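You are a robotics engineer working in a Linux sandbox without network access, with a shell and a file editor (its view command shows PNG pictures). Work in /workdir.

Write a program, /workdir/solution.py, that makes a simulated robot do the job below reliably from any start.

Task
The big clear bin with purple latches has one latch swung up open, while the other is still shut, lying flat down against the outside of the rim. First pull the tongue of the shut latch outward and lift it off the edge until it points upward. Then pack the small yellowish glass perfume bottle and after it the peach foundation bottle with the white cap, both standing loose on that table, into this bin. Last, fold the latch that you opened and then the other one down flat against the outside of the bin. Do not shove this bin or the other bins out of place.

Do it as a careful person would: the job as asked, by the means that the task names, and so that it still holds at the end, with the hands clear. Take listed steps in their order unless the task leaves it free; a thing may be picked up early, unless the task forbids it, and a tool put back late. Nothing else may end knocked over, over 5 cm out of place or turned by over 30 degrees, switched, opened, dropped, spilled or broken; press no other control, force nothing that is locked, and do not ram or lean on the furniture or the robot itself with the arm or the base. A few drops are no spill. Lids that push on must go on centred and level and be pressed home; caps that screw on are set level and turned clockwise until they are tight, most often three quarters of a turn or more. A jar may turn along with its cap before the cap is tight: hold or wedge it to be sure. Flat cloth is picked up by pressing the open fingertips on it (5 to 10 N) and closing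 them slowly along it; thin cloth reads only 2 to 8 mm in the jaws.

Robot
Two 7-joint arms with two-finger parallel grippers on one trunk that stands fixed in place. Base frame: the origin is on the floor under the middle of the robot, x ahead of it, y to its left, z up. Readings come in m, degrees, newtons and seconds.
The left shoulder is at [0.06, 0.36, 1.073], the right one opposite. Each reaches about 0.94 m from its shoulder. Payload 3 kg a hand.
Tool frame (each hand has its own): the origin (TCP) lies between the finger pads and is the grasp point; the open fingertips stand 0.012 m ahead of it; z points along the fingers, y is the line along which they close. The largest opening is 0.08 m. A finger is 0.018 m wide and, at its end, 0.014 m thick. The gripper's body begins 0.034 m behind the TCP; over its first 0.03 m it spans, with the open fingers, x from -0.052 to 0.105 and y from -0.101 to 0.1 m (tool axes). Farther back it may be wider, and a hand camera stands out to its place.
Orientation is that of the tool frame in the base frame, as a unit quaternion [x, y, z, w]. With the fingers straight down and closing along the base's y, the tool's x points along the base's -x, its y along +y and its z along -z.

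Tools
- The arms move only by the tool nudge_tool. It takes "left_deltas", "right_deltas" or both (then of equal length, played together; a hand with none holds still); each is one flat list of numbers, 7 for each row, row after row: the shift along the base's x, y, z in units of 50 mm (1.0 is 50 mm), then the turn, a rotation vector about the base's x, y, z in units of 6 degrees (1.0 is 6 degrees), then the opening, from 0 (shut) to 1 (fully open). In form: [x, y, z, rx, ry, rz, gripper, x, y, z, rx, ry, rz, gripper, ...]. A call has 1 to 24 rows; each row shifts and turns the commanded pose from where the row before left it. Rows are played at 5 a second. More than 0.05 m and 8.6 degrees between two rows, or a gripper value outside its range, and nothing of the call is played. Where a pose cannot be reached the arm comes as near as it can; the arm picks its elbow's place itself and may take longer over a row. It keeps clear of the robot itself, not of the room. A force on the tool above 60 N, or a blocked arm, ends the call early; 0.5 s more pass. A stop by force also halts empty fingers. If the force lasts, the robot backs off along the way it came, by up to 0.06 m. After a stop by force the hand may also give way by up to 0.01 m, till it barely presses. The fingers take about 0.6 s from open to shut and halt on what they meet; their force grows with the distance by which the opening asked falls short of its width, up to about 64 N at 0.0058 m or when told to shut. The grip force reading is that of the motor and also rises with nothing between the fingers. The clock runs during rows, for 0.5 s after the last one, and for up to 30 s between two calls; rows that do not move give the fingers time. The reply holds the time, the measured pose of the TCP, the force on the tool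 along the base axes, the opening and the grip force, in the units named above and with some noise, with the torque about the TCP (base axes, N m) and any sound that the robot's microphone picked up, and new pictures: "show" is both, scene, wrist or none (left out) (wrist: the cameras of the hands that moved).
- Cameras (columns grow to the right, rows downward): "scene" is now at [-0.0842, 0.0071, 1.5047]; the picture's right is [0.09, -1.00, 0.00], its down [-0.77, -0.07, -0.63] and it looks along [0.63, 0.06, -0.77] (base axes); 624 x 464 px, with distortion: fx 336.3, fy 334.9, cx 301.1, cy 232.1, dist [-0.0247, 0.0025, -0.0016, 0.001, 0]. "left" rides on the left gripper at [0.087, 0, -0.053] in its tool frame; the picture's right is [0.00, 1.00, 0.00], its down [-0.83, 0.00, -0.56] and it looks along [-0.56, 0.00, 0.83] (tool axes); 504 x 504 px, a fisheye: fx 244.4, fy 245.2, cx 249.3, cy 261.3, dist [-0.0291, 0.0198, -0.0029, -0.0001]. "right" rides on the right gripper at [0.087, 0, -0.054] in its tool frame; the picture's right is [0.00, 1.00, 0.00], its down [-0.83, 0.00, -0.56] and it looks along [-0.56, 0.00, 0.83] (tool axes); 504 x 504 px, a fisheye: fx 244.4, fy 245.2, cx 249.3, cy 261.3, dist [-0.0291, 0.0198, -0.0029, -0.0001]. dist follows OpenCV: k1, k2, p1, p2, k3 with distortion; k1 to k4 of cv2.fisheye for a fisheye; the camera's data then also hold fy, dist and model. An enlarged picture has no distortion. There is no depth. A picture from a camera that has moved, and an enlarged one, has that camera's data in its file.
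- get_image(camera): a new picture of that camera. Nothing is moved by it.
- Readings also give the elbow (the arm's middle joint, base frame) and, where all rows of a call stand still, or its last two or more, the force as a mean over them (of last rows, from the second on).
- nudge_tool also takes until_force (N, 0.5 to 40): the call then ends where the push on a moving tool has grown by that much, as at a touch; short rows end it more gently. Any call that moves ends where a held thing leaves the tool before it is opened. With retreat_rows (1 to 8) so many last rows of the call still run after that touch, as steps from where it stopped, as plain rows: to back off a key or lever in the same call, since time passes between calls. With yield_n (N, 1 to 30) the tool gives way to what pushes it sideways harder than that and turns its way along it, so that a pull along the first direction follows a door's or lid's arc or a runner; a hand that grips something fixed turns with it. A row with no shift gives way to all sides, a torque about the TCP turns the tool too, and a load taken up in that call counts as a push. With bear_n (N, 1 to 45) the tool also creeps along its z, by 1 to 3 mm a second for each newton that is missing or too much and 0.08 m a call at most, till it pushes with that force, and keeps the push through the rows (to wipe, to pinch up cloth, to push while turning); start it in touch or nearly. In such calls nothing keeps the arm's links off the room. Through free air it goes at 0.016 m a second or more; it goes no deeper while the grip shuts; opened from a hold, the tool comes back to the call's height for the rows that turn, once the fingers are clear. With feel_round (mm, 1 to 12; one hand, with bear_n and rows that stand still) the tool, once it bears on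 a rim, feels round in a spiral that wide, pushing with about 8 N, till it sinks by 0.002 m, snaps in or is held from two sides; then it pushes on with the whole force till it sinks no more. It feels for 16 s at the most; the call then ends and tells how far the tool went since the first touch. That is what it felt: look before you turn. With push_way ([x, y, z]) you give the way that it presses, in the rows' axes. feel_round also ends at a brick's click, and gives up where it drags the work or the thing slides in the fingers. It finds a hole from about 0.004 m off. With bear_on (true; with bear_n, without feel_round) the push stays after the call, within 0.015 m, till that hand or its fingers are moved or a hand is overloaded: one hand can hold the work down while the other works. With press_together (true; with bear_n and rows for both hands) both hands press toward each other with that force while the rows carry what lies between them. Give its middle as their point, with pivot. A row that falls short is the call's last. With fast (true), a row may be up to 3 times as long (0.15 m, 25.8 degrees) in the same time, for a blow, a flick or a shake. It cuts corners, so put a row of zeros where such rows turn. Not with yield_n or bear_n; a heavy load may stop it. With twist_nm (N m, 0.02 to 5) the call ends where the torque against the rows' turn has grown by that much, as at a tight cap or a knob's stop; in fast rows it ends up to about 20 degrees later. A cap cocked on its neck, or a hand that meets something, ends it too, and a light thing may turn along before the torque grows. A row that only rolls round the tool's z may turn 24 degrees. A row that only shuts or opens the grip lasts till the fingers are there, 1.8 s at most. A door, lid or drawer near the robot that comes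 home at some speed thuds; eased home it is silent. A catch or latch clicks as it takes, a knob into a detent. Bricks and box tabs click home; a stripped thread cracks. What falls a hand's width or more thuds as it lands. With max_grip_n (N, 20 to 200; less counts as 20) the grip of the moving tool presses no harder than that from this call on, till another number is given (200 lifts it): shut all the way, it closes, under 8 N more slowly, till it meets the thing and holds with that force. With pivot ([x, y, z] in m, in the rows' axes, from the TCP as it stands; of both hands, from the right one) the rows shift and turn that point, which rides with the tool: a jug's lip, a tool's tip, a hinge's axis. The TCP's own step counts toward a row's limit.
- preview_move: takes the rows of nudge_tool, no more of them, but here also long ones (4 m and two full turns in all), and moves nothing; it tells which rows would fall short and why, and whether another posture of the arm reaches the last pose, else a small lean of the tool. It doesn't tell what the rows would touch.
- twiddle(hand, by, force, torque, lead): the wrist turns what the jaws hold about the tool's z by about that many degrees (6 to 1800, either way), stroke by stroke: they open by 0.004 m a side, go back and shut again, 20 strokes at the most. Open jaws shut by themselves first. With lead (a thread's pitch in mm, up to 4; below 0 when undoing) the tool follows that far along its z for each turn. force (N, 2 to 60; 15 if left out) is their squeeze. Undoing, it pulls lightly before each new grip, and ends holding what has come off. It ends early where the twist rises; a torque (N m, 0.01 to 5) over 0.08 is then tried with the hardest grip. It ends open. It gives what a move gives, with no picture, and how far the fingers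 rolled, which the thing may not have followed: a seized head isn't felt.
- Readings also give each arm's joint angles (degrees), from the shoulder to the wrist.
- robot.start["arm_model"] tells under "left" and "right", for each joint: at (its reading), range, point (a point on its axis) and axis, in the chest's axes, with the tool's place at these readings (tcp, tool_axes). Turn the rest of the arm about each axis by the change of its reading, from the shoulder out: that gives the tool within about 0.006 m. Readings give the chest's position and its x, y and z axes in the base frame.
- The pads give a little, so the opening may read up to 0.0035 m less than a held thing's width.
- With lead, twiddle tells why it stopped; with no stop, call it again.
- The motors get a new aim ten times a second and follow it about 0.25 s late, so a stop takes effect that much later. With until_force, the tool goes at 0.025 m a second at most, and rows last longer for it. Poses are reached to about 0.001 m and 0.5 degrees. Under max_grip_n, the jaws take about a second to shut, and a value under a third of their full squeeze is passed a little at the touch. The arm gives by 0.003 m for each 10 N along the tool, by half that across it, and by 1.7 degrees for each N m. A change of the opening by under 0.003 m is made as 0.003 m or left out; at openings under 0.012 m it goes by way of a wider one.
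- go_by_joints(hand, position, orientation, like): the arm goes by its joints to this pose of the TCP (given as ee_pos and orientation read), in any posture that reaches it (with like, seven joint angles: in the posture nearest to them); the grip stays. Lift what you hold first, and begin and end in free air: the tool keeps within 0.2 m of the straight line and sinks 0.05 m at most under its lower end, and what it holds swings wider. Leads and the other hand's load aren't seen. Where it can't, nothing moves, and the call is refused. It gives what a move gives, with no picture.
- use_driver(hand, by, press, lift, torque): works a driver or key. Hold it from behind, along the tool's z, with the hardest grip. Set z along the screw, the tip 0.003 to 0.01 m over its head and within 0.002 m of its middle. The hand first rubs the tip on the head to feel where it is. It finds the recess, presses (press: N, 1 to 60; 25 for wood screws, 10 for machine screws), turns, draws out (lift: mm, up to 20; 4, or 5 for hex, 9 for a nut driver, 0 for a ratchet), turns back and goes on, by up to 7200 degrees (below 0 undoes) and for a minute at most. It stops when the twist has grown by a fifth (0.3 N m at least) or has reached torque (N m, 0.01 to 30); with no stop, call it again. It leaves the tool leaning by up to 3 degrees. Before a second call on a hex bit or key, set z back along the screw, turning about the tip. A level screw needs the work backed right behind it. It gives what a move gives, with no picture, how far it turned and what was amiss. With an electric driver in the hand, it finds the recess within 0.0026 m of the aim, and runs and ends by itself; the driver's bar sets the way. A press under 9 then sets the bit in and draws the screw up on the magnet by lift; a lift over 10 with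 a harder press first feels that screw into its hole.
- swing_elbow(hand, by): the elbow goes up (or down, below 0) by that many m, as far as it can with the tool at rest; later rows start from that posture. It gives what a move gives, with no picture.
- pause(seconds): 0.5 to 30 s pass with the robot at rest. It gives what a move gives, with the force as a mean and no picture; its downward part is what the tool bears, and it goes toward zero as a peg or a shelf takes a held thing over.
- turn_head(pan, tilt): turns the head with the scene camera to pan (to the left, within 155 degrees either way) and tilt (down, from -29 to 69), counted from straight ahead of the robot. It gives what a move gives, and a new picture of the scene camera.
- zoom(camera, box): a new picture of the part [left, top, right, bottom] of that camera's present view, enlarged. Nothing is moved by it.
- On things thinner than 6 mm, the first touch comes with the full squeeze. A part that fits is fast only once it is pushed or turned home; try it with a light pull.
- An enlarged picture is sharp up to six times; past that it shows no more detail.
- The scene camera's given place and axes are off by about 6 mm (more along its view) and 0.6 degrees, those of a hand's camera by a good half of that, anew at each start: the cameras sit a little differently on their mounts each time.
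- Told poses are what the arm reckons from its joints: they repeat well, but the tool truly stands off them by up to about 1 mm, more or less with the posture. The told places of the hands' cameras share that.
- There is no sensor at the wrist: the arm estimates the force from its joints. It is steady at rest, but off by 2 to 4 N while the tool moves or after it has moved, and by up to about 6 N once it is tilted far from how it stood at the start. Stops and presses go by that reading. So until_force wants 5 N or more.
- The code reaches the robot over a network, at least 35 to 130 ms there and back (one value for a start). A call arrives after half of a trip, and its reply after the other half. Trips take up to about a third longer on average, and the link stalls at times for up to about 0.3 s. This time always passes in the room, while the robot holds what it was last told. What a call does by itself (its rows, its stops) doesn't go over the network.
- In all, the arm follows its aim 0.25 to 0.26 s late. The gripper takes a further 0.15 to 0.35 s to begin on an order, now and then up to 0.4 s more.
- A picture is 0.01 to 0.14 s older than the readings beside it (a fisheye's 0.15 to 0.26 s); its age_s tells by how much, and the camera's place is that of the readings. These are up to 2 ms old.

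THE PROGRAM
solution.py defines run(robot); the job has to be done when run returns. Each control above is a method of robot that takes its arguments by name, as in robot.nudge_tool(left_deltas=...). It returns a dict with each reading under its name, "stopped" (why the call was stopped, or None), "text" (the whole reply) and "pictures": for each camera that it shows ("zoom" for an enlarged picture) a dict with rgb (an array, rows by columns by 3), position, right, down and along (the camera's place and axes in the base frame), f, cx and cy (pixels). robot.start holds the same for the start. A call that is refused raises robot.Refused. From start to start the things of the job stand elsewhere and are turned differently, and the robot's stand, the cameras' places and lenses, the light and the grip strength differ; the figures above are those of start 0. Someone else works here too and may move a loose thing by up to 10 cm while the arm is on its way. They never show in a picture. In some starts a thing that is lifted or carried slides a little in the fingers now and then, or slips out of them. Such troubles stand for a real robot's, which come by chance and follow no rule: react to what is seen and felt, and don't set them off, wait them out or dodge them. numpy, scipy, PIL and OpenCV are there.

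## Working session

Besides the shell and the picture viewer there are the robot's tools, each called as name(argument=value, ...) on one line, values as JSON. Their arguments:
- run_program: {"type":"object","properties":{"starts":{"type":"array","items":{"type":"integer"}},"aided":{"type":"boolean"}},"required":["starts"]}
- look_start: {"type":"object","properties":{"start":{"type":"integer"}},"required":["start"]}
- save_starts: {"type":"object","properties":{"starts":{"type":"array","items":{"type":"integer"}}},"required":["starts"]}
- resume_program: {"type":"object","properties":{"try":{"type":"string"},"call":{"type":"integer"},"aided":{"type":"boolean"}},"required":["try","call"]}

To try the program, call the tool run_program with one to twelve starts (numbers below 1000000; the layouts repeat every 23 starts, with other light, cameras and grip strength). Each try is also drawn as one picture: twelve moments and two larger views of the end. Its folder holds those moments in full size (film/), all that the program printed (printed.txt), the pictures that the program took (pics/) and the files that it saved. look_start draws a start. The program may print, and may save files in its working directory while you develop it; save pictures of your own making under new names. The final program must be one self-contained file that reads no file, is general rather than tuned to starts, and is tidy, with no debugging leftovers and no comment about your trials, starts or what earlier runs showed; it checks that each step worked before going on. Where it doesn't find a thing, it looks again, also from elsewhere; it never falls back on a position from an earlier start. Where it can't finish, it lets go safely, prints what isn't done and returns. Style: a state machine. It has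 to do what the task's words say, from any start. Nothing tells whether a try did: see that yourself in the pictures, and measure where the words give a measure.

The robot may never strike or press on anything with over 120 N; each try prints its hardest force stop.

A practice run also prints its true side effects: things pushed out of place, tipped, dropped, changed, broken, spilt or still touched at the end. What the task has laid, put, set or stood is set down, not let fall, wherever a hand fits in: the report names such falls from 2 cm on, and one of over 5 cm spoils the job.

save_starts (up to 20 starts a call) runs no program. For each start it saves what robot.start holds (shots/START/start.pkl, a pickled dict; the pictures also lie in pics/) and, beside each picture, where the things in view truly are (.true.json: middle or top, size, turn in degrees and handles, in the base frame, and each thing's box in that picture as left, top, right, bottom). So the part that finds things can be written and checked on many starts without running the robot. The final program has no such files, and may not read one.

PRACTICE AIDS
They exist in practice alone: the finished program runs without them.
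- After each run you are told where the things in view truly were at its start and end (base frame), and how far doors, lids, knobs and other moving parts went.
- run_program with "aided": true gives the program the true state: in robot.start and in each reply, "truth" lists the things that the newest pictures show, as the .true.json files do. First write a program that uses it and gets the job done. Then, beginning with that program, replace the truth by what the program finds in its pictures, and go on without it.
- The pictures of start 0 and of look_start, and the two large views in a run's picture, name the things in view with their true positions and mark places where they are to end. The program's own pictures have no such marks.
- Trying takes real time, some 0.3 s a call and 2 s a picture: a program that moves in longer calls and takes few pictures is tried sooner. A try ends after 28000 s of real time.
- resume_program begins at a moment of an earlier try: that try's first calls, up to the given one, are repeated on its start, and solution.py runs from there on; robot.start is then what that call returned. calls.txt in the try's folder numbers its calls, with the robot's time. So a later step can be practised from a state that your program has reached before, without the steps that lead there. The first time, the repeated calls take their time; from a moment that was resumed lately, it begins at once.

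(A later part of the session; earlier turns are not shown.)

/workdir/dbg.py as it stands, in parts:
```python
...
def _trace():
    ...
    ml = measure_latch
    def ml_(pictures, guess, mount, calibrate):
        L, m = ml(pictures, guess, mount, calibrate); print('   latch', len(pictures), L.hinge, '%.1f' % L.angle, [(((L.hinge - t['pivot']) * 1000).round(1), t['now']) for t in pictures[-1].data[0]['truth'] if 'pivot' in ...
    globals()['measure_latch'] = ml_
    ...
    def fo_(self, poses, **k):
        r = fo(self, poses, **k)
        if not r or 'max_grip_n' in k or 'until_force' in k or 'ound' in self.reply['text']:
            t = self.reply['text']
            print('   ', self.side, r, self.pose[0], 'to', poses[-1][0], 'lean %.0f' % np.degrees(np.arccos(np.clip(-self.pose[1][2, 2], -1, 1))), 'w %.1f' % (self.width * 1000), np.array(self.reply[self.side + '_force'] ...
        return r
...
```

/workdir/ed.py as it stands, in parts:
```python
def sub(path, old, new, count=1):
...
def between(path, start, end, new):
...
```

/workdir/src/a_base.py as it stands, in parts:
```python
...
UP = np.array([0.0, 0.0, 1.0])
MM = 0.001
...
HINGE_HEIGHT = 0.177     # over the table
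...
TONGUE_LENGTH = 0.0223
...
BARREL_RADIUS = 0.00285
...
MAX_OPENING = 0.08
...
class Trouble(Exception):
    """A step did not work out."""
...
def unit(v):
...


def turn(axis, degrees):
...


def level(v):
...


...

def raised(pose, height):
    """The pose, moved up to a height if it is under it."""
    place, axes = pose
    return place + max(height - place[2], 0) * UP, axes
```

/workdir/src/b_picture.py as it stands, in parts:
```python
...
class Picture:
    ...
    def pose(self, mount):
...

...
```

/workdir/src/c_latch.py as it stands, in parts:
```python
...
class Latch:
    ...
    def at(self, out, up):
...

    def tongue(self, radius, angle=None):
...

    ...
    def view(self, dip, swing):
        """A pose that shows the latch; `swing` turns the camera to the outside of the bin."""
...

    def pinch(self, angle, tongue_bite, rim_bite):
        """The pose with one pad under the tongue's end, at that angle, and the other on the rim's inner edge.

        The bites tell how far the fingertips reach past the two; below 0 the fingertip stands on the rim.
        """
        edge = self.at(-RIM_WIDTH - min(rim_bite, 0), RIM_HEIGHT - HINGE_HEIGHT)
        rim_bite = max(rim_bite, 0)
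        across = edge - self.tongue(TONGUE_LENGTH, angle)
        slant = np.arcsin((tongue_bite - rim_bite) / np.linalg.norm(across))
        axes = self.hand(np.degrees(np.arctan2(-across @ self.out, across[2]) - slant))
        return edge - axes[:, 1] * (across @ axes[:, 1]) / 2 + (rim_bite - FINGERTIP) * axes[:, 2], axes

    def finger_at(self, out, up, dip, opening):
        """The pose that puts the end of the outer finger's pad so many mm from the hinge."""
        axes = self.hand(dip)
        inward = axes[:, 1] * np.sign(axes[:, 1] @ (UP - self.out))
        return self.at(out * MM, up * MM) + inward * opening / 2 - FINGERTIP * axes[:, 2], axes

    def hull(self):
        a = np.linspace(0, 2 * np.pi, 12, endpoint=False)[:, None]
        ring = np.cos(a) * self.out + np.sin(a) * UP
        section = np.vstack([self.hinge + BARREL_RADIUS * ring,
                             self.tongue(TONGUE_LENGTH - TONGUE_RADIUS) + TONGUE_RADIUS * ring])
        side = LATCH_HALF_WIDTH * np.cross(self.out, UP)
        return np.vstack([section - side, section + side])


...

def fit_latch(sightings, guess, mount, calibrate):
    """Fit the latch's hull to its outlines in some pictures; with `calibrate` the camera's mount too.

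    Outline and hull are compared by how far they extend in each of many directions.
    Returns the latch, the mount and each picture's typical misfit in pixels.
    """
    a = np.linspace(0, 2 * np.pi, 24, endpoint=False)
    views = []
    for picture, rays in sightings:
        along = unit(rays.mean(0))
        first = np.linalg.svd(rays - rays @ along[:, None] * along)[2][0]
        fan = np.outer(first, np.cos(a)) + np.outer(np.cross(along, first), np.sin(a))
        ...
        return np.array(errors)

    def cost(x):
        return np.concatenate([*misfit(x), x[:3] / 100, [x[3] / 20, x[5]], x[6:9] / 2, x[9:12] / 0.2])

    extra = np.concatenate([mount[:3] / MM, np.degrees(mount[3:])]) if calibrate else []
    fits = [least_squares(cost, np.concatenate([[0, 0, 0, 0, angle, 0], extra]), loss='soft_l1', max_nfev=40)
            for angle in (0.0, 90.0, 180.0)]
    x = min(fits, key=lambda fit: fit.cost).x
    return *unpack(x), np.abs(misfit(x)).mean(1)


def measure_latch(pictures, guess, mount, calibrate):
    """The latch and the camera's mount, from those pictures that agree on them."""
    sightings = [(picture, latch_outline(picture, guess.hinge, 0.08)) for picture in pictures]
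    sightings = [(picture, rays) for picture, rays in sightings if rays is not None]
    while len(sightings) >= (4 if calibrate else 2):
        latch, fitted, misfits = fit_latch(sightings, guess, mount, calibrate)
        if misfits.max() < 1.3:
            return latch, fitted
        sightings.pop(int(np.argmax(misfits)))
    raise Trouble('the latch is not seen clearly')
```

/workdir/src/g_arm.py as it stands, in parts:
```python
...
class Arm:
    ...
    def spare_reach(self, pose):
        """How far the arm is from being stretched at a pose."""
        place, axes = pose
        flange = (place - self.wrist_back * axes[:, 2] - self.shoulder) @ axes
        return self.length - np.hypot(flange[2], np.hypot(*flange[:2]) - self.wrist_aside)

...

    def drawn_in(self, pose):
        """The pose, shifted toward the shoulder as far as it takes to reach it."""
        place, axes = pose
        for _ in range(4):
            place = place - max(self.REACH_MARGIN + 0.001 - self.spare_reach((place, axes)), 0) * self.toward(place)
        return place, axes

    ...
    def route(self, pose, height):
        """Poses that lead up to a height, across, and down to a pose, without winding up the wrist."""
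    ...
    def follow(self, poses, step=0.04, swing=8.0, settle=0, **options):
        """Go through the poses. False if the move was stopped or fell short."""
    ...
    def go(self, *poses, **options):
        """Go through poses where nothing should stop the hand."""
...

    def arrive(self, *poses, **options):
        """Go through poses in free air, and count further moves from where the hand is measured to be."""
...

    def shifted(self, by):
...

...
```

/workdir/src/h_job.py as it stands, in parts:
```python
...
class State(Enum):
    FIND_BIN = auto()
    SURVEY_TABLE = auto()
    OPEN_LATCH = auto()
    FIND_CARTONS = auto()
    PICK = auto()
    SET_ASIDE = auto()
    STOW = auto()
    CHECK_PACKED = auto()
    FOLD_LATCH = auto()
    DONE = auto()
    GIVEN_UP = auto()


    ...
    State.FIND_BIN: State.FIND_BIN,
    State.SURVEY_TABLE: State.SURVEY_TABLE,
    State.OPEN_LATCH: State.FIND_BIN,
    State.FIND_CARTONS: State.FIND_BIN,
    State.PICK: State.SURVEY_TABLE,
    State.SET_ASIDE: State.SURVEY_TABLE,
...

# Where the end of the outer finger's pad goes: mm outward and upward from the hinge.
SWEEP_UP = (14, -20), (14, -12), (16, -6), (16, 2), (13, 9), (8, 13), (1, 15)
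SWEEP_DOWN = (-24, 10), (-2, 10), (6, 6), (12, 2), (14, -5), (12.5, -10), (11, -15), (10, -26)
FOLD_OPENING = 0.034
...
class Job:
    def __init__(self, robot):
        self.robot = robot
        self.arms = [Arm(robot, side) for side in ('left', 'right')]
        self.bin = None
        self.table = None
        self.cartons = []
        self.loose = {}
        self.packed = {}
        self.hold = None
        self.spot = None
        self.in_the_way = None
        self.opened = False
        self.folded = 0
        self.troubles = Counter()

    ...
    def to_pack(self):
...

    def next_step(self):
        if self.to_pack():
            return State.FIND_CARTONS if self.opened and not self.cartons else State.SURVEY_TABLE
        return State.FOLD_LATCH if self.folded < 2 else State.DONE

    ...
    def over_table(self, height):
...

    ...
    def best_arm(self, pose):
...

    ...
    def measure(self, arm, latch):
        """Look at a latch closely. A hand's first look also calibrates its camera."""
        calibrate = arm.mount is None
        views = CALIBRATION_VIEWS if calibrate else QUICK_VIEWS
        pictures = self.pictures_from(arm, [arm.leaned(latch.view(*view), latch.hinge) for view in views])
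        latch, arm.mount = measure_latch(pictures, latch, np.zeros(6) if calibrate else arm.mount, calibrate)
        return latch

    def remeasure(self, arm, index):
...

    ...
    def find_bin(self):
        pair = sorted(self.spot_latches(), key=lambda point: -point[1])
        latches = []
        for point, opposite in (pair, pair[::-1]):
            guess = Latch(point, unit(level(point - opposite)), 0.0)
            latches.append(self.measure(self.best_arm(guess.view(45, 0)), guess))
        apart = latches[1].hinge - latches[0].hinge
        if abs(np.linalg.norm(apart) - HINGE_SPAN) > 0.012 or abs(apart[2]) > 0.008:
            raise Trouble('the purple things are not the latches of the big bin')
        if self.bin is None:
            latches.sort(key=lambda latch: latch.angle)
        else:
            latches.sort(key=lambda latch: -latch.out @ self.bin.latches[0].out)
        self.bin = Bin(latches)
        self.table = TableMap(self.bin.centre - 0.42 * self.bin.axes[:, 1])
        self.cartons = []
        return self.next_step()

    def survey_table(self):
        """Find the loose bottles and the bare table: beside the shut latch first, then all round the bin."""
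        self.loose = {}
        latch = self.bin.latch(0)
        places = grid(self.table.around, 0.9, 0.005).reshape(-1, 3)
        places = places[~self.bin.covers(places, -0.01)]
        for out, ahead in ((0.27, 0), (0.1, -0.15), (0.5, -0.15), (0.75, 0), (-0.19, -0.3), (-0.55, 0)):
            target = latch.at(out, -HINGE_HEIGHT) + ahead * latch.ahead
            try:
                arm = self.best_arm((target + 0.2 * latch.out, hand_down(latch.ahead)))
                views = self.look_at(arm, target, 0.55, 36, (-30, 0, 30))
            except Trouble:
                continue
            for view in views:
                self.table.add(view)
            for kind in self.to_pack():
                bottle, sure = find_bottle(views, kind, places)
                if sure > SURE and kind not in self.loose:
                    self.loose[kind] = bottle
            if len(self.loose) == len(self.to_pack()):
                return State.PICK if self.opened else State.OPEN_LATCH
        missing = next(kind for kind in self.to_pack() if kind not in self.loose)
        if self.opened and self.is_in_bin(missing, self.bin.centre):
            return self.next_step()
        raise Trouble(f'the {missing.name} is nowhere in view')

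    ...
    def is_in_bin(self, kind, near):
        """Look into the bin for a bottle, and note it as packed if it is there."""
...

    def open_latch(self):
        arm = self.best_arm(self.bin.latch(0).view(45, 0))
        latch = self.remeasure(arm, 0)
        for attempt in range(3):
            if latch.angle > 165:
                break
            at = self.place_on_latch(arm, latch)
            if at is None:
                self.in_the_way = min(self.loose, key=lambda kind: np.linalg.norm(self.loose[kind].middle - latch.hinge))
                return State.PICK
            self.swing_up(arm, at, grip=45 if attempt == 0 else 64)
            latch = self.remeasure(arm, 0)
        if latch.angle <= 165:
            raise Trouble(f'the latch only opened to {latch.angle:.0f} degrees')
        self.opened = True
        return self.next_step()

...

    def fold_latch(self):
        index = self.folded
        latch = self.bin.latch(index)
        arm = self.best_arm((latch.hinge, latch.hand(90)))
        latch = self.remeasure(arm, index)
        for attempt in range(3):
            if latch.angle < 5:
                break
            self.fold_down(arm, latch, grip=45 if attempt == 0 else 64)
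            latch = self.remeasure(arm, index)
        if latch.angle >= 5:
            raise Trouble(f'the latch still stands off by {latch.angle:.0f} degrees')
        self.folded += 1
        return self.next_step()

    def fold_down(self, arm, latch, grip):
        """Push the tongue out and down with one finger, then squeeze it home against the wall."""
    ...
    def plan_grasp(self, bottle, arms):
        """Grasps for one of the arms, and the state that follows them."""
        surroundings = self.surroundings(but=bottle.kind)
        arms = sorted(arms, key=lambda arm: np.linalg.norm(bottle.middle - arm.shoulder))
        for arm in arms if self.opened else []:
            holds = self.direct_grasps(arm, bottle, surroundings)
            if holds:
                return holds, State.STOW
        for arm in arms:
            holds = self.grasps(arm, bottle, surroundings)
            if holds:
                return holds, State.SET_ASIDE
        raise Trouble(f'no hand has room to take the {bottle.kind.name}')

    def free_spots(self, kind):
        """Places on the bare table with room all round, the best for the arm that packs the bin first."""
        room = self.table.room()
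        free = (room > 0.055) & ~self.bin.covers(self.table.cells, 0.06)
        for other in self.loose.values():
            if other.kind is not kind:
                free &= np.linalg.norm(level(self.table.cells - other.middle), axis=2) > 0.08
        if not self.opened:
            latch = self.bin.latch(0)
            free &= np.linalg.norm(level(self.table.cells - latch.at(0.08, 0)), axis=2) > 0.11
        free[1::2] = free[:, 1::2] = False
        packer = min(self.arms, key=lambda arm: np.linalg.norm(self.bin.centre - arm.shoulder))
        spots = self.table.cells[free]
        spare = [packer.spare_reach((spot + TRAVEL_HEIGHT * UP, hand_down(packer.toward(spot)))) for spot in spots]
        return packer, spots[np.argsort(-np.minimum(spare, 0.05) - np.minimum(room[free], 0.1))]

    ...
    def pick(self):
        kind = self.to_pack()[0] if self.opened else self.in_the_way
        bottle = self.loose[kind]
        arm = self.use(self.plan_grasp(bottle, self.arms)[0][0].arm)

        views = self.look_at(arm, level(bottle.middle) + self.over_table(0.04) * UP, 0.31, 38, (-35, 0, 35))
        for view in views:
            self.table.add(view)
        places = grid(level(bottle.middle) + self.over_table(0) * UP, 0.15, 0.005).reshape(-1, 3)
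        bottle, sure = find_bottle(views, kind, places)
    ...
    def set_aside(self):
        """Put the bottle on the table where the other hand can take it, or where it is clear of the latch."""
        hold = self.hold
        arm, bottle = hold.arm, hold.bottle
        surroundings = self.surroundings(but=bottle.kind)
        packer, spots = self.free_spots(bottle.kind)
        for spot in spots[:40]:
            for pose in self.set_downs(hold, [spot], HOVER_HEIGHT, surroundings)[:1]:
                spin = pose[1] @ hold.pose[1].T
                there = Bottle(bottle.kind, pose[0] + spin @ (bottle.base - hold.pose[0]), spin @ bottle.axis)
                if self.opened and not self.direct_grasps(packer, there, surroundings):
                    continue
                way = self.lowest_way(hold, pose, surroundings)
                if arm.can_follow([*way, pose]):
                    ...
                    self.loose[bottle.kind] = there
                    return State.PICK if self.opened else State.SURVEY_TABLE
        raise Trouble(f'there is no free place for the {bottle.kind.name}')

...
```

```bash
cd /workdir && cp -r src src_v1 && python - <<'E'
from ed import *
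between('c','    def pinch(self','    def finger_at(self','')
sub('c','''    def finger_at(self, out, up, dip, opening):''','''    def finger_at(self, out, up, dip, opening=MAX_OPENING):''')
sub('c','''    def hull(self):''','''    def readings(self):
        """The latch, and the same outline read end for end if a latch can stand so."""
        other = Latch(self.tongue(TONGUE_LENGTH - BARREL_RADIUS), self.out, (self.angle + 270) % 360 - 90)
        return [self, other] if abs(other.angle - 90) < 110 else [self]

    def hull(self):''')
sub('c','''def fit_latch(sightings, guess, mount, calibrate):
    """Fit the latch's hull to its outlines in some pictures; with `calibrate` the camera's mount too.

''','''def fit_latch(sightings, guess, height_doubt, mount, calibrate):
    """Fit the latch's hull to its outlines in some pictures; with `calibrate` the camera's mount too.

''')
sub('c','''    x = min(fits, key=lambda fit: fit.cost).x
''','''    x = min(fits, key=lambda fit: (abs(fit.x[2]) * MM > height_doubt, fit.cost)).x
''')
sub('c','''def measure_latch(pictures, guess, mount, calibrate):''','''def measure_latch(pictures, guess, height_doubt, mount, calibrate):''')
sub('c','''fit_latch(sightings, guess, mount, calibrate)
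        if misfits.max() < 1.3:''','''fit_latch(sightings, guess, height_doubt, mount, calibrate)
        if misfits.max() < 1.3 and abs(latch.hinge[2] - guess.hinge[2]) < height_doubt:''')
sub('a','''def raised(pose, height):''','''def swung(pose, about, axis, degrees):
    """The pose, turned about an axis through a point."""
    spin = turn(axis, degrees)
    return about + spin @ (pose[0] - about), spin @ pose[1]


def raised(pose, height):''')
between('g','        place, axes = pose\n        for degrees in range(0, 45, 5):','    def drawn_in','''        axis = np.cross(pose[1][:, 2], about - self.shoulder)
        poses = [swung(pose, about, axis, degrees) for degrees in range(0, 45, 5)]
        return next((pose for pose in poses if self.spare_reach(pose) > 0.025), poses[-1])

''')
sub('h','''    SURVEY_TABLE = auto()
    OPEN_LATCH = auto()
    FIND_CARTONS = auto()
''','''    PULL_TONGUE = auto()
    LIFT_TONGUE = auto()
    FIND_CARTONS = auto()
    SURVEY_TABLE = auto()
''')
sub('h','''    State.SURVEY_TABLE: State.SURVEY_TABLE,
    State.OPEN_LATCH: State.FIND_BIN,
    State.FIND_CARTONS: State.FIND_BIN,
''','''    State.PULL_TONGUE: State.FIND_BIN,
    State.LIFT_TONGUE: State.FIND_BIN,
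    State.FIND_CARTONS: State.FIND_BIN,
    State.SURVEY_TABLE: State.SURVEY_TABLE,
''')
between('h',"# Where the end of the outer finger's pad goes",'SWEEP_DOWN =','''# A latch's angles.
SHUT_ANGLE = 5
CAUGHT_ANGLE = 12
OPEN_ANGLE = 168

# Where the end of the outer finger's pad goes: mm outward and upward from the hinge.
# To hook the tongue, each with the hand's dip:
HOOK_IN = (14, -41, 55), (-13, -41, 55), (-13, -38.5, 66)
# To lift it, each under the angle that it brings the tongue to:
SWEEP_UP = {-90: (-10, -41), 15: (-9.5, -35), 30: (-2.5, -33), 57: (4, -27), 90: (8, -17), 120: (7, -8),
            144: (8, 8), 165: (5, 14), 180: (0, 17)}
SWEEP_DIP = 55
# To fold it:
''')
sub('h','''        self.in_the_way = None
''','')
sub('h','''        if self.to_pack():
            return State.FIND_CARTONS if self.opened and not self.cartons else State.SURVEY_TABLE
''','''        if not self.opened:
            return State.PULL_TONGUE if self.bin.latch(0).angle < CAUGHT_ANGLE else State.LIFT_TONGUE
        if self.to_pack():
            return State.SURVEY_TABLE if self.cartons else State.FIND_CARTONS
''')
sub('h','''        latch, arm.mount = measure_latch(pictures, latch, np.zeros(6) if calibrate else arm.mount, calibrate)
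        return latch
''','''        mount = np.zeros(6) if calibrate else arm.mount
        latch, arm.mount = measure_latch(pictures, latch, 0.008 if self.bin else 0.2, mount, calibrate)
        return latch
''')
sub('h','''            guess = Latch(point, unit(level(point - opposite)), 0.0)
            latches.append(self.measure(self.best_arm(guess.view(45, 0)), guess))
''','''            if self.bin:
                point = level(point) + self.over_table(HINGE_HEIGHT) * UP
            guess = Latch(point, unit(level(point - opposite)), 0.0)
            latches.append(self.measure(self.best_arm(guess.view(45, 0)), guess))
        latches = min(([first, second] for first in latches[0].readings() for second in latches[1].readings()),
                      key=lambda both: abs(both[0].hinge[2] - both[1].hinge[2]) > 0.008)
''')
sub('h','''                return State.PICK if self.opened else State.OPEN_LATCH
''','''                return State.PICK
''')
sub('h','if self.opened and self.is_in_bin(missing','if self.is_in_bin(missing')
between('h','    def open_latch(self):','    def fold_latch(self):','''    def opening_arm(self):
        return self.best_arm(self.bin.latch(0).view(45, 0))

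    def come_down_to(self, arm, pose, opening=MAX_OPENING):
        """Bring the hand down beside a latch, feeling for anything in the way."""
        above = raised(pose, self.over_table(HOVER_HEIGHT))
        arm.opening = opening
        arm.arrive(*arm.route(above, above[0][2]))
        arm.arrive(pose, step=0.005, until_force=12)

    def pull_tongue(self):
        """Lever the tongue out of its catch, the way a bottle opener works.

        The back of the outer pad hooks the tongue's end, and the hand tilts till its palm bears on the hinge.
        So the catch's force stays within the hand, and the bin is not dragged along when the hand rolls outward.
        """
        arm = self.opening_arm()
        latch = self.remeasure(arm, 0)
        for tilt in (12, 13, 14):
            outside, behind, hooked = (latch.finger_at(*step) for step in HOOK_IN)
            clamped = swung(hooked, latch.tongue(TONGUE_LENGTH), np.cross(hooked[1][:, 2], latch.ahead), tilt)
            pulled, eased = (swung(pose, latch.hinge, np.cross(latch.out, UP), 20) for pose in (clamped, hooked))
            self.come_down_to(arm, outside)
            try:
                arm.go(behind, hooked, step=0.004, swing=3, settle=1)
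                arm.go(clamped, swing=1, settle=2)
                arm.go(pulled, eased, swing=2)
            finally:
                arm.follow([latch.finger_at(-6, *HOOK_IN[0][1:]), outside], step=0.004, swing=3)
            latch = self.remeasure(arm, 0)
            if latch.angle >= CAUGHT_ANGLE:
                return State.LIFT_TONGUE
        raise Trouble('the tongue does not come out of its catch')

    def lift_tongue(self):
        """Swing the loose tongue up with one finger."""
        arm = self.opening_arm()
        latch = self.bin.latch(0)
        for _ in range(3):
            first = max(angle for angle in SWEEP_UP if angle < latch.angle - 20)
            path = [latch.finger_at(*point, SWEEP_DIP) for angle, point in SWEEP_UP.items() if angle >= first]
            self.come_down_to(arm, (path[0][0] + 0.035 * latch.out, path[0][1]))
            arm.go(*path, step=0.004, settle=1)
            arm.go(arm.shifted(0.03 * latch.out), step=0.01)
            latch = self.remeasure(arm, 0)
            if latch.angle > OPEN_ANGLE:
                self.opened = True
                return self.next_step()
        raise Trouble(f'the latch only opened to {latch.angle:.0f} degrees')

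''')
sub('h','''            if latch.angle < 5:
                break
            self.fold_down(arm, latch, grip=45 if attempt == 0 else 64)
            latch = self.remeasure(arm, index)
        if latch.angle >= 5:''','''            if latch.angle < SHUT_ANGLE:
                break
            self.fold_down(arm, latch, grip=45 if attempt == 0 else 64)
            latch = self.remeasure(arm, index)
        if latch.angle >= SHUT_ANGLE:''')
sub('h','for arm in arms if self.opened else []:','for arm in arms:')
sub('h','''        if not self.opened:
            latch = self.bin.latch(0)
            free &= np.linalg.norm(level(self.table.cells - latch.at(0.08, 0)), axis=2) > 0.11
''','')
sub('h','self.to_pack()[0] if self.opened else self.in_the_way','self.to_pack()[0]')
sub('h','if self.opened and not self.direct_grasps','if not self.direct_grasps')
sub('h','return State.PICK if self.opened else State.SURVEY_TABLE','return State.PICK')
sub('h',', or where it is clear of the latch.','.')
E
cat dev.py d_load.py; cat runs/014_start0/trace.txt | cut -c1-170 | sed -n 1,60p
```

```text
import json,glob,pickle,time,os,sys
import numpy as np, cv2
np.set_printoptions(precision=2,suppress=True,linewidth=200)
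def load(f):
    d=json.load(open(f[:-3]+'json')); d['rgb']=cv2.imread(f)[...,::-1].copy(); return d
def source(names=None):
    fs=sorted(glob.glob('/workdir/src/*.py'))
    return ''.join(open(f).read() for f in fs if names is None or os.path.basename(f)[0] in names)
from dev import *
exec(source('abcd'))
STARTS=[1,2,5,7,12,13,15,18,19,22]
def dataset(s):
    T,log=pickle.load(open(f'runs/010_start{s}/views.pkl','rb'))
    Ls=sorted([t for t in T if 'latch' in t['name']],key=lambda t:t['now'])
    a,b=[np.array(t['pivot']) for t in Ls]; v=unit(b-a)
    mounts={}
    for side,h,o in [('left',b,v),('right',a,-v)]:
        P=[Picture(d) for sd,tag,d,tr,pose in log if sd==side and tag[0]=='latch' and not (side=='right' and tag[1:]==(90,-35))]
        if P: mounts[side]=fit_latch([(p,latch_outline(p,h,0.08)) for p in P],Latch(h,o,0),np.zeros(6),True)[1]
    things={}
    for l in log:
        for t in l[3]: things[t['name'],tuple(t['centre'])]=t
    for t in T: things[t['name'],tuple(t['centre'])]=t
    B={n:np.array([t for t in things.values() if n in t['name'] and 'bottle' in t['name']][0]['centre']) for n in ['perfume','peach foundation']}
    views=[(tag,Picture(d,mounts[sd])) for sd,tag,d,tr,pose in log]
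    return dict(a=a,b=b,v=v,u=np.cross(v,UP),tab=a[2]-0.177,B=B,views=views,things=list(things.values()))
== find_bin t=0
   latch 6 [0.71  0.247 0.912] 180.0 [(([-1.2, -0.8, -0.8]), 180.0)]
   latch 6 [ 0.702 -0.128  0.912] 1.8 [(([ 1.2,  0.4, -0.6]), 0.0)]
== survey_table t=45
   find perf 3 (0, ([ 0.713, -0.338,  0.754])) 0.52 [([  6.,  -1., -27.])]
   find foun 3 (1, ([ 0.602, -0.246,  0.794])) 0.63 [([-3., -3., -1.])]
== open_latch t=54
   latch 3 [ 0.702 -0.128  0.912] 1.0 [(([ 1. ,  0.4, -0.6]), 0.0)]
    right True [ 0.702 -0.127  0.905] to [ 0.702 -0.127  0.905] lean 70 w 28.1 [ 0.4 -0.3  1.1] None 
    right True [ 0.702 -0.129  0.907] to [ 0.702 -0.129  0.907] lean 45 w 32.2 [ 0.9 -0.1 -1.6] None 
   latch 3 [ 0.703 -0.126  0.912] 181.5 [(([ 1.6,  0.9, -1.5]), 180.0)]
== find_cartons t=112
   cartons [([0.735, 0.113, 0.787]), ([0.665, 0.124, 0.787])]
== survey_table t=124
   find perf 3 (1, ([ 0.707, -0.339,  0.78 ])) 0.50 [([ 0., -2., -1.])]
   find foun 3 (1, ([ 0.602, -0.246,  0.794])) 0.63 [([-3., -3., -1.])]
== pick t=139
   find perf 3 (1, ([ 0.707, -0.338,  0.78 ])) 0.57 [([ 0., -1., -1.])]
   find perf 1 (1, ([ 0.713, -0.337,  0.78 ])) 0.66 [([ 6.,  0., -1.])]
    right True [ 0.707 -0.338  0.814] to [ 0.707 -0.338  0.814] lean 24 w 80.0 [ 0.4  0.2 -0.7] None 
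   find perf 1 (1, ([ 0.711, -0.336,  0.78 ])) 0.76 [([ 4.,  1., -1.])]
    right True [ 0.707 -0.338  0.814] to [ 0.707 -0.338  0.814] lean 24 w 33.9 [ 0.3  0.2 -1. ] None 
== stow t=162
    right False [0.735 0.112 0.868] to [0.735 0.113 0.846] lean 24 w 33.3 [-0.5 -0.1 -1.4] stopped in row 13 (right hand): touch; the commanded pose now lies on the row's
    right False [0.735 0.112 0.868] to [0.735 0.113 0.846] lean 24 w 33.3 [-0.6  0.  -1.4] stopped in row 3 (right hand): touch; the commanded pose now lies on the row's 
== check_packed t=180
   find perf 3 (1, ([0.737, 0.106, 0.832])) 0.53 [([-0., -5., -1.])]
== survey_table t=197
   find foun 3 (1, ([ 0.602, -0.246,  0.794])) 0.65 [([-3., -3., -1.])]
== pick t=212
   find foun 3 (1, ([ 0.605, -0.244,  0.794])) 0.82 [([ 0., -1., -1.])]
   find foun 1 (1, ([ 0.605, -0.244,  0.794])) 0.78 [([ 0., -1., -1.])]
    right True [ 0.605 -0.244  0.833] to [ 0.605 -0.244  0.834] lean 0 w 80.0 [-0.2 -1.2 -0.2] None 
   find foun 1 (1, ([ 0.605, -0.244,  0.794])) 0.82 [([ 0., -1., -1.])]
    right True [ 0.605 -0.244  0.834] to [ 0.605 -0.244  0.834] lean 0 w 35.4 [-0.1 -1.  -0.4] None 
== set_aside t=235
SET_ASIDE: there is no free place for the foundation bottle
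    right False [ 0.605 -0.244  0.833] to [ 0.605 -0.244  0.814] lean 0 w 35.1 [-0.3  1.   1.1] stopped in row 13 (right hand): touch; the commanded pose now lies on the 
    right False [ 0.605 -0.244  0.833] to [ 0.605 -0.244  0.814] lean 0 w 35.1 [1.1 0.7 0.4] stopped in row 2 (right hand): touch; the commanded pose now lies on the row'
== survey_table t=247
   find foun 3 (1, ([ 0.603, -0.247,  0.794])) 0.62 [([-2., -3., -1.])]
== pick t=257
   find foun 3 (1, ([ 0.606, -0.245,  0.794])) 0.80 [([ 1., -1., -1.])]
   find foun 1 (1, ([ 0.605, -0.244,  0.794])) 0.78 [([ 0., -0., -1.])]
    right True [ 0.606 -0.245  0.834] to [ 0.606 -0.245  0.834] lean 0 w 80.0 [-0.8  0.7  0.9] None 
   find foun 1 (1, ([ 0.605, -0.244,  0.794])) 0.82 [([ 0., -0., -1.])]
    right True [ 0.606 -0.245  0.834] to [ 0.606 -0.245  0.834] lean 0 w 35.1 [-0.9  0.5  0.7] None 
== set_aside t=281
SET_ASIDE: there is no free place for the foundation bottle
    right False [ 0.606 -0.245  0.834] to [ 0.606 -0.245  0.814] lean 0 w 35.1 [0.1 1.4 0.7] stopped in row 12 (right hand): touch; the commanded pose now lies on the row
    right False [ 0.607 -0.245  0.834] to [ 0.606 -0.245  0.814] lean 0 w 35.1 [0.2 2.5 0.1] stopped in row 2 (right hand): touch; the commanded pose now lies on the row'
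== survey_table t=293
   find foun 3 (1, ([ 0.602, -0.247,  0.794])) 0.63 [([-2., -2., -1.])]
== pick t=303
   find foun 3 (1, ([ 0.604, -0.246,  0.794])) 0.81 [([ 0., -1., -1.])]
   find foun 1 (1, ([ 0.604, -0.245,  0.794])) 0.80 [([-0., -0., -1.])]
    right True [ 0.604 -0.247  0.834] to [ 0.604 -0.246  0.834] lean 0 w 80.0 [ 0.9 -0.8 -0.3] None 
   find foun 1 (1, ([ 0.604, -0.245,  0.794])) 0.82 [([ 0., -0., -1.])]
    right True [ 0.604 -0.247  0.834] to [ 0.604 -0.246  0.834] lean 0 w 34.8 [ 0.7 -0.9 -0.3] None 
== set_aside t=326
```

```bash
cd /workdir && python - <<'E'
from ed import *
sub('dbg.py','def ml_(pictures, guess, mount, calibrate):','def ml_(pictures, *a):')
sub('dbg.py','ml(pictures, guess, mount, calibrate)','ml(pictures, *a)')
sub('dbg.py',"or 'until_force' in k or","or k.get('until_force',99)<11 or k.get('swing')==1 or")
sub('dbg.py',"np.array(self.reply[self.side + '_force']), str","np.array(self.reply[self.side + '_force']), 'tq %.2f g %.0f' % (np.linalg.norm(self.reply[self.side + '_ft_torque']), self.reply[self.side + '_grip_force']), str")
E
echo "Job.to_pack = lambda self: []" > only_latch.py; cat src/*.py dbg.py only_latch.py > solution.py
```

```text
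(no output)
```

run_program(starts=[2,4,6,8,9,10,11,13], aided=true)

```text
start 2: the program ran to its end; ended at 173 s after 145 calls; force stops 0; side effects: none; picture: runs/023_start2/film.png
truly, at the start (base frame, m): purple bin latch middle [0.502, -0.426, 0.917], turned to 0.0 degrees (shut 0.0, open 180.0); slim perfume bottle middle [0.391, -0.733, 0.794], turned -149.0 degrees; brow kit bin middle [0.645, -0.305, 0.839], turned -50.0 degrees; peach foundation bottle middle [0.252, -0.696, 0.808], turned -75.0 degrees; purple bin latch middle [0.789, -0.184, 0.934], turned to 180.0 degrees (shut 0.0, open 180.0)
truly, at the end (base frame, m): purple bin latch middle [0.5, -0.429, 0.917], turned to 0.0 degrees (shut 0.0, open 180.0); slim perfume bottle middle [0.391, -0.733, 0.794], turned -149.0 degrees; brow kit bin middle [0.643, -0.307, 0.839], turned -50.0 degrees; peach foundation bottle middle [0.252, -0.696, 0.808], turned -75.0 degrees; purple bin latch middle [0.787, -0.185, 0.917], turned to 0.0 degrees (shut 0.0, open 180.0)
truly, parts that move: purple bin latch turns from 0 (shut) to 180 (open) degrees: 0 at the start, 0 to 180 on the way, 10.6 at the end; purple bin latch turns from 0 (shut) to 180 (open) degrees: 180 at the start, 180 to 180 on the way, 180 at the end; purple bin latch turns from 0 (shut) to 180 (open) degrees: -0 at the start, -0 to -0 on the way, 0 at the end; purple bin latch turns from 0 (shut) to 180 (open) degrees: 180 at the start, 10.8 to 180 on the way, 10.8 at the end; purple bin latch turns from 0 (shut) to 180 (open) degrees: 0 at the start, 0 to 0 on the way, 0 at the end; purple bin latch turns from 0 (shut) to 180 (open) degrees: 10.1 at the start, 10.1 to 10.1 on the way, 10.1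 at the end; purple bin latch turns from 0 (shut) to 180 (open) degrees: -0 at the start, -0 to -0 on the way, 0 at the end
Done.

start 4: the program ran to its end; ended at 195 s after 164 calls; force stops 0; side effects: none; picture: runs/023_start4/film.png
truly, at the start (base frame, m): purple bin latch middle [0.706, 0.111, 0.9], turned to 0.0 degrees (shut 0.0, open 180.0); slim perfume bottle middle [0.725, -0.099, 0.777], turned -75.0 degrees; brow kit bin middle [0.685, 0.298, 0.822], turned 6.0 degrees; peach foundation bottle middle [0.775, -0.224, 0.791], turned 75.0 degrees; purple bin latch middle [0.665, 0.485, 0.917], turned to 180.0 degrees (shut 0.0, open 180.0); cream brow kit middle [0.638, 0.358, 0.778], turned 114.0 degrees; wand concealer bag middle [0.451, 0.764, 0.889], turned -18.0 degrees; mascara bag middle [0.622, 0.374, 0.754], turned 97.0 degrees
truly, at the end (base frame, m): purple bin latch middle [0.706, 0.113, 0.9], turned to 0.0 degrees (shut 0.0, open 180.0); slim perfume bottle middle [0.725, -0.099, 0.777], turned -75.0 degrees; brow kit bin middle [0.685, 0.3, 0.822], turned 6.0 degrees; peach foundation bottle middle [0.775, -0.224, 0.791], turned 75.0 degrees; purple bin latch middle [0.664, 0.487, 0.9], turned to 0.0 degrees (shut 0.0, open 180.0); wand concealer bag middle [0.028, 0.755, 0.901], turned 20.0 degrees
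truly, parts that move: purple bin latch turns from 0 (shut) to 180 (open) degrees: 0 at the start, 0 to 0 on the way, 0 at the end; purple bin latch turns from 0 (shut) to 180 (open) degrees: 180 at the start, 180 to 180 on the way, 180 at the end; purple bin latch turns from 0 (shut) to 180 (open) degrees: 0 at the start, 0 to 0 on the way, 0 at the end; purple bin latch turns from 0 (shut) to 180 (open) degrees: 180 at the start, 180 to 180 on the way, 180 at the end; purple bin latch turns from 0 (shut) to 180 (open) degrees: 0.3 at the start, 0.3 to 0.3 on the way, 0.3 at the end; purple bin latch turns from 0 (shut) to 180 (open) degrees: 180 at the start, 11 to 180 on the way, 11 at the end; purple bin latch turns from 0 (shut) to 180 (open) degrees: 30.1 at the start, 0 to 129.1 on the way, 0 at the end; purple bin latch turns from 0 (shut) to 180 (open) degrees: 180 at the start, 180 to 180 on the way, 180 at the end
Done.

start 6: the program ran to its end; ended at 205 s after 165 calls; force stops 0; side effects: none; picture: runs/023_start6/film.png
truly, at the start (base frame, m): purple bin latch middle [0.702, 0.042, 0.902], turned to 0.0 degrees (shut 0.0, open 180.0); slim perfume bottle middle [0.564, -0.287, 0.778], turned -63.0 degrees; brow kit bin middle [0.711, 0.23, 0.823], turned -3.0 degrees; peach foundation bottle middle [0.545, -0.097, 0.792], turned -14.0 degrees; purple bin latch middle [0.72, 0.418, 0.919], turned to 180.0 degrees (shut 0.0, open 180.0); cream brow kit middle [0.674, 0.296, 0.779], turned 105.0 degrees; wand concealer bag middle [0.552, 0.727, 0.89], turned -27.0 degrees; mascara bag middle [0.66, 0.315, 0.755], turned 88.0 degrees
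truly, at the end (base frame, m): purple bin latch middle [0.703, 0.047, 0.902], turned to 0.0 degrees (shut 0.0, open 180.0); slim perfume bottle middle [0.564, -0.287, 0.778], turned -63.0 degrees; brow kit bin middle [0.711, 0.235, 0.823], turned -2.0 degrees; peach foundation bottle middle [0.545, -0.097, 0.792], turned -14.0 degrees; purple bin latch middle [0.719, 0.422, 0.902], turned to 0.0 degrees (shut 0.0, open 180.0); wand concealer bag middle [0.134, 0.784, 0.903], turned 11.0 degrees; wand concealer bag middle [0.129, 0.782, 0.867], turned 102.0 degrees; wand concealer bag middle [0.195, 0.786, 0.829], turned 10.0 degrees
truly, parts that move: purple bin latch turns from 0 (shut) to 180 (open) degrees: 0 at the start, 0 to 0 on the way, 0 at the end; purple bin latch turns from 0 (shut) to 180 (open) degrees: 180 at the start, 180 to 180 on the way, 180 at the end; purple bin latch turns from 0 (shut) to 180 (open) degrees: 0.3 at the start, 0.3 to 0.3 on the way, 0.3 at the end; purple bin latch turns from 0 (shut) to 180 (open) degrees: 180 at the start, 180 to 180 on the way, 180 at the end; purple bin latch turns from 0 (shut) to 180 (open) degrees: 24.9 at the start, 24.9 to 130.5 on the way, 130.5 at the end; purple bin latch turns from 0 (shut) to 180 (open) degrees: 180 at the start, 20.6 to 180 on the way, 20.6 at the end; purple bin latch turns from 0 (shut) to 180 (open) degrees: 180 at the start, 180 to 180 on the way, 180 at the end; purple bin latch turns from 0 (shut) to 180 (open) degrees: 11.7 at the start, 11.7 to 11.7 on the way, 11.7 at the end
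Done.

start 8: the program ran to its end; ended at 196 s after 164 calls; force stops 0; side effects: none; picture: runs/023_start8/film.png
truly, at the start (base frame, m): purple bin latch middle [0.708, 0.112, 0.906], turned to 0.0 degrees (shut 0.0, open 180.0); slim perfume bottle middle [0.602, -0.368, 0.783], turned 113.0 degrees; brow kit bin middle [0.652, 0.292, 0.828], turned 17.0 degrees; peach foundation bottle middle [0.74, -0.066, 0.797], turned 122.0 degrees; purple bin latch middle [0.597, 0.471, 0.923], turned to 180.0 degrees (shut 0.0, open 180.0); cream brow kit middle [0.595, 0.342, 0.784], turned 125.0 degrees
truly, at the end (base frame, m): purple bin latch middle [0.707, 0.112, 0.906], turned to 0.0 degrees (shut 0.0, open 180.0); slim perfume bottle middle [0.602, -0.368, 0.783], turned 113.0 degrees; brow kit bin middle [0.653, 0.291, 0.828], turned 17.0 degrees; peach foundation bottle middle [0.74, -0.066, 0.797], turned 122.0 degrees; purple bin latch middle [0.598, 0.471, 0.906], turned to 0.0 degrees (shut 0.0, open 180.0); wand concealer bag middle [0.487, 0.764, 0.895], turned -20.0 degrees; wand concealer bag middle [0.451, 0.742, 0.839], turned 3.0 degrees
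truly, parts that move: purple bin latch turns from 0 (shut) to 180 (open) degrees: 0 at the start, 0 to 0 on the way, 0 at the end; purple bin latch turns from 0 (shut) to 180 (open) degrees: 180 at the start, 10.2 to 180 on the way, 10.2 at the end; purple bin latch turns from 0 (shut) to 180 (open) degrees: 0.3 at the start, -0 to 180 on the way, 0 at the end; purple bin latch turns from 0 (shut) to 180 (open) degrees: 0 at the start, 0 to 0 on the way, 0 at the end; purple bin latch turns from 0 (shut) to 180 (open) degrees: -0 at the start, -0 to -0 on the way, 0 at the end
Done.

start 9: the program ran to its end; ended at 202 s after 164 calls; force stops 0; side effects: none; picture: runs/023_start9/film.png
truly, at the start (base frame, m): purple bin latch middle [0.681, 0.113, 0.918], turned to 0.0 degrees (shut 0.0, open 180.0); slim perfume bottle middle [0.733, -0.344, 0.795], turned 109.0 degrees; brow kit bin middle [0.694, 0.3, 0.84], turned -4.0 degrees; peach foundation bottle middle [0.669, -0.122, 0.809], turned -54.0 degrees; purple bin latch middle [0.708, 0.488, 0.935], turned to 180.0 degrees (shut 0.0, open 180.0)
truly, at the end (base frame, m): purple bin latch middle [0.681, 0.113, 0.918], turned to 0.0 degrees (shut 0.0, open 180.0); slim perfume bottle middle [0.733, -0.344, 0.795], turned 109.0 degrees; brow kit bin middle [0.694, 0.3, 0.84], turned -4.0 degrees; peach foundation bottle middle [0.669, -0.122, 0.809], turned -54.0 degrees; purple bin latch middle [0.708, 0.488, 0.918], turned to 0.0 degrees (shut 0.0, open 180.0)
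truly, parts that move: purple bin latch turns from 0 (shut) to 180 (open) degrees: 0 at the start, 0 to 180 on the way, 0 at the end; purple bin latch turns from 0 (shut) to 180 (open) degrees: 180 at the start, 0 to 180 on the way, 0 at the end; purple bin latch turns from 0 (shut) to 180 (open) degrees: 11.1 at the start, 11.1 to 11.1 on the way, 11.1 at the end; purple bin latch turns from 0 (shut) to 180 (open) degrees: 180 at the start, 180 to 180 on the way, 180 at the end; purple bin latch turns from 0 (shut) to 180 (open) degrees: 0 at the start, 0 to 0 on the way, 0 at the end; purple bin latch turns from 0 (shut) to 180 (open) degrees: 180 at the start, 11.4 to 180 on the way, 11.4 at the end; purple bin latch turns from 0 (shut) to 180 (open) degrees: 0 at the start, 0 to 0 on the way, 0 at the end; purple bin latch turns from 0 (shut) to 180 (open) degrees: 11.2 at the start, 11.2 to 11.2 on the way, 11.2 at the end
Done.

start 10: the program ran to its end; ended at 194 s after 164 calls; force stops 0; side effects: none; picture: runs/023_start10/film.png
truly, at the start (base frame, m): purple bin latch middle [0.642, 0.02, 0.899], turned to 0.0 degrees (shut 0.0, open 180.0); slim perfume bottle middle [0.709, -0.191, 0.775], turned -105.0 degrees; brow kit bin middle [0.636, 0.208, 0.82], turned 2.0 degrees; peach foundation bottle middle [0.587, -0.37, 0.789], turned -44.0 degrees; purple bin latch middle [0.63, 0.396, 0.916], turned to 180.0 degrees (shut 0.0, open 180.0); cream brow kit middle [0.594, 0.271, 0.776], turned 109.0 degrees; mascara bag middle [0.586, 0.123, 0.788], turned 89.0 degrees; mascara bag middle [0.579, 0.289, 0.752], turned 92.0 degrees; cream brow kit middle [0.665, 0.263, 0.776], turned 113.0 degrees; navy brow kit middle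 [0.67, 0.114, 0.812], turned 110.0 degrees
truly, at the end (base frame, m): purple bin latch middle [0.642, 0.022, 0.899], turned to 0.0 degrees (shut 0.0, open 180.0); slim perfume bottle middle [0.709, -0.191, 0.775], turned -105.0 degrees; brow kit bin middle [0.636, 0.209, 0.82], turned 2.0 degrees; peach foundation bottle middle [0.587, -0.37, 0.789], turned -44.0 degrees; purple bin latch middle [0.63, 0.397, 0.899], turned to 0.0 degrees (shut 0.0, open 180.0)
truly, parts that move: purple bin latch turns from 0 (shut) to 180 (open) degrees: 0 at the start, 0 to 0 on the way, 0 at the end; purple bin latch turns from 0 (shut) to 180 (open) degrees: 180 at the start, 180 to 180 on the way, 180 at the end; purple bin latch turns from 0 (shut) to 180 (open) degrees: 0.3 at the start, 0.3 to 0.3 on the way, 0.3 at the end; purple bin latch turns from 0 (shut) to 180 (open) degrees: 26.7 at the start, 0 to 180 on the way, 0 at the end; purple bin latch turns from 0 (shut) to 180 (open) degrees: 180 at the start, 180 to 180 on the way, 180 at the end; purple bin latch turns from 0 (shut) to 180 (open) degrees: 11.5 at the start, -0 to 11.5 on the way, 0 at the end; purple bin latch turns from 0 (shut) to 180 (open) degrees: 11.2 at the start, -0 to 11.2 on the way, 0 at the end; purple bin latch turns from 0 (shut) to 180 (open) degrees: 180 at the start, 180 to 180 on the way, 180 at the end
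Done.

start 11: the program ran to its end; ended at 203 s after 165 calls; force stops 0; side effects: none; picture: runs/023_start11/film.png
truly, at the start (base frame, m): purple bin latch middle [0.712, 0.031, 0.91], turned to 0.0 degrees (shut 0.0, open 180.0); slim perfume bottle middle [0.631, -0.377, 0.786], turned -175.0 degrees; brow kit bin middle [0.724, 0.218, 0.831], turned -4.0 degrees; peach foundation bottle middle [0.764, -0.116, 0.8], turned -82.0 degrees; purple bin latch middle [0.737, 0.406, 0.927], turned to 180.0 degrees (shut 0.0, open 180.0); cream brow kit middle [0.689, 0.285, 0.787], turned 104.0 degrees; mascara bag middle [0.666, 0.138, 0.799], turned 83.0 degrees; mascara bag middle [0.676, 0.305, 0.763], turned 87.0 degrees; brick lipstick middle [0.723, -0.475, 0.816], turned 81.0 degrees; brick lipstick middle [0.749, -0.483, 0.831], turned 15.0 degrees
truly, at the end (base frame, m): purple bin latch middle [0.712, 0.029, 0.91], turned to 0.0 degrees (shut 0.0, open 180.0); slim perfume bottle middle [0.631, -0.377, 0.786], turned -175.0 degrees; brow kit bin middle [0.725, 0.217, 0.831], turned -4.0 degrees; peach foundation bottle middle [0.764, -0.116, 0.8], turned -82.0 degrees; purple bin latch middle [0.737, 0.405, 0.91], turned to 0.0 degrees (shut 0.0, open 180.0)
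truly, parts that move: purple bin latch turns from 0 (shut) to 180 (open) degrees: 0 at the start, 0 to 0 on the way, 0 at the end; purple bin latch turns from 0 (shut) to 180 (open) degrees: 180 at the start, 180 to 180 on the way, 180 at the end; purple bin latch turns from 0 (shut) to 180 (open) degrees: 0.6 at the start, -0 to 180 on the way, 0 at the end; purple bin latch turns from 0 (shut) to 180 (open) degrees: 180 at the start, 11.3 to 180 on the way, 11.3 at the end; purple bin latch turns from 0 (shut) to 180 (open) degrees: 11 at the start, 11 to 11 on the way, 11 at the end; purple bin latch turns from 0 (shut) to 180 (open) degrees: 180 at the start, 180 to 180 on the way, 180 at the end; purple bin latch turns from 0 (shut) to 180 (open) degrees: 0 at the start, 0 to 0 on the way, 0 at the end; purple bin latch turns from 0 (shut) to 180 (open) degrees: 11.1 at the start, -0 to 11.1 on the way, -0 at the end
Done.

start 13: the program ran to its end; ended at 230 s after 196 calls; force stops 0; side effects: none; picture: runs/023_start13/film.png
truly, at the start (base frame, m): purple bin latch middle [0.691, 0.099, 0.916], turned to 0.0 degrees (shut 0.0, open 180.0); slim perfume bottle middle [0.718, 0.002, 0.793], turned 134.0 degrees; brow kit bin middle [0.674, 0.286, 0.838], turned 5.0 degrees; peach foundation bottle middle [0.547, -0.059, 0.807], turned 6.0 degrees; purple bin latch middle [0.657, 0.474, 0.933], turned to 180.0 degrees (shut 0.0, open 180.0)
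truly, at the end (base frame, m): purple bin latch middle [0.691, 0.103, 0.916], turned to 0.0 degrees (shut 0.0, open 180.0); slim perfume bottle middle [0.718, 0.002, 0.793], turned 134.0 degrees; brow kit bin middle [0.673, 0.29, 0.838], turned 5.0 degrees; peach foundation bottle middle [0.547, -0.059, 0.807], turned 6.0 degrees; purple bin latch middle [0.655, 0.477, 0.916], turned to 0.0 degrees (shut 0.0, open 180.0); wand concealer bag middle [0.026, 0.757, 0.917], turned 19.0 degrees
truly, parts that move: purple bin latch turns from 0 (shut) to 180 (open) degrees: 0 at the start, 0 to 0 on the way, 0 at the end; purple bin latch turns from 0 (shut) to 180 (open) degrees: 180 at the start, 180 to 180 on the way, 180 at the end; purple bin latch turns from 0 (shut) to 180 (open) degrees: 0.2 at the start, 0.2 to 0.2 on the way, 0.2 at the end; purple bin latch turns from 0 (shut) to 180 (open) degrees: 31.2 at the start, 31.2 to 127.9 on the way, 127.9 at the end; purple bin latch turns from 0 (shut) to 180 (open) degrees: 180 at the start, 180 to 180 on the way, 180 at the end; purple bin latch turns from 0 (shut) to 180 (open) degrees: 180 at the start, 0 to 180 on the way, 0 at the end; purple bin latch turns from 0 (shut) to 180 (open) degrees: 180 at the start, 180 to 180 on the way, 180 at the end; purple bin latch turns from 0 (shut) to 180 (open) degrees: 11.6 at the start, 11.6 to 11.6 on the way, 11.6 at the end
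PULL_TONGUE: the latch is not seen clearly
Done.
```

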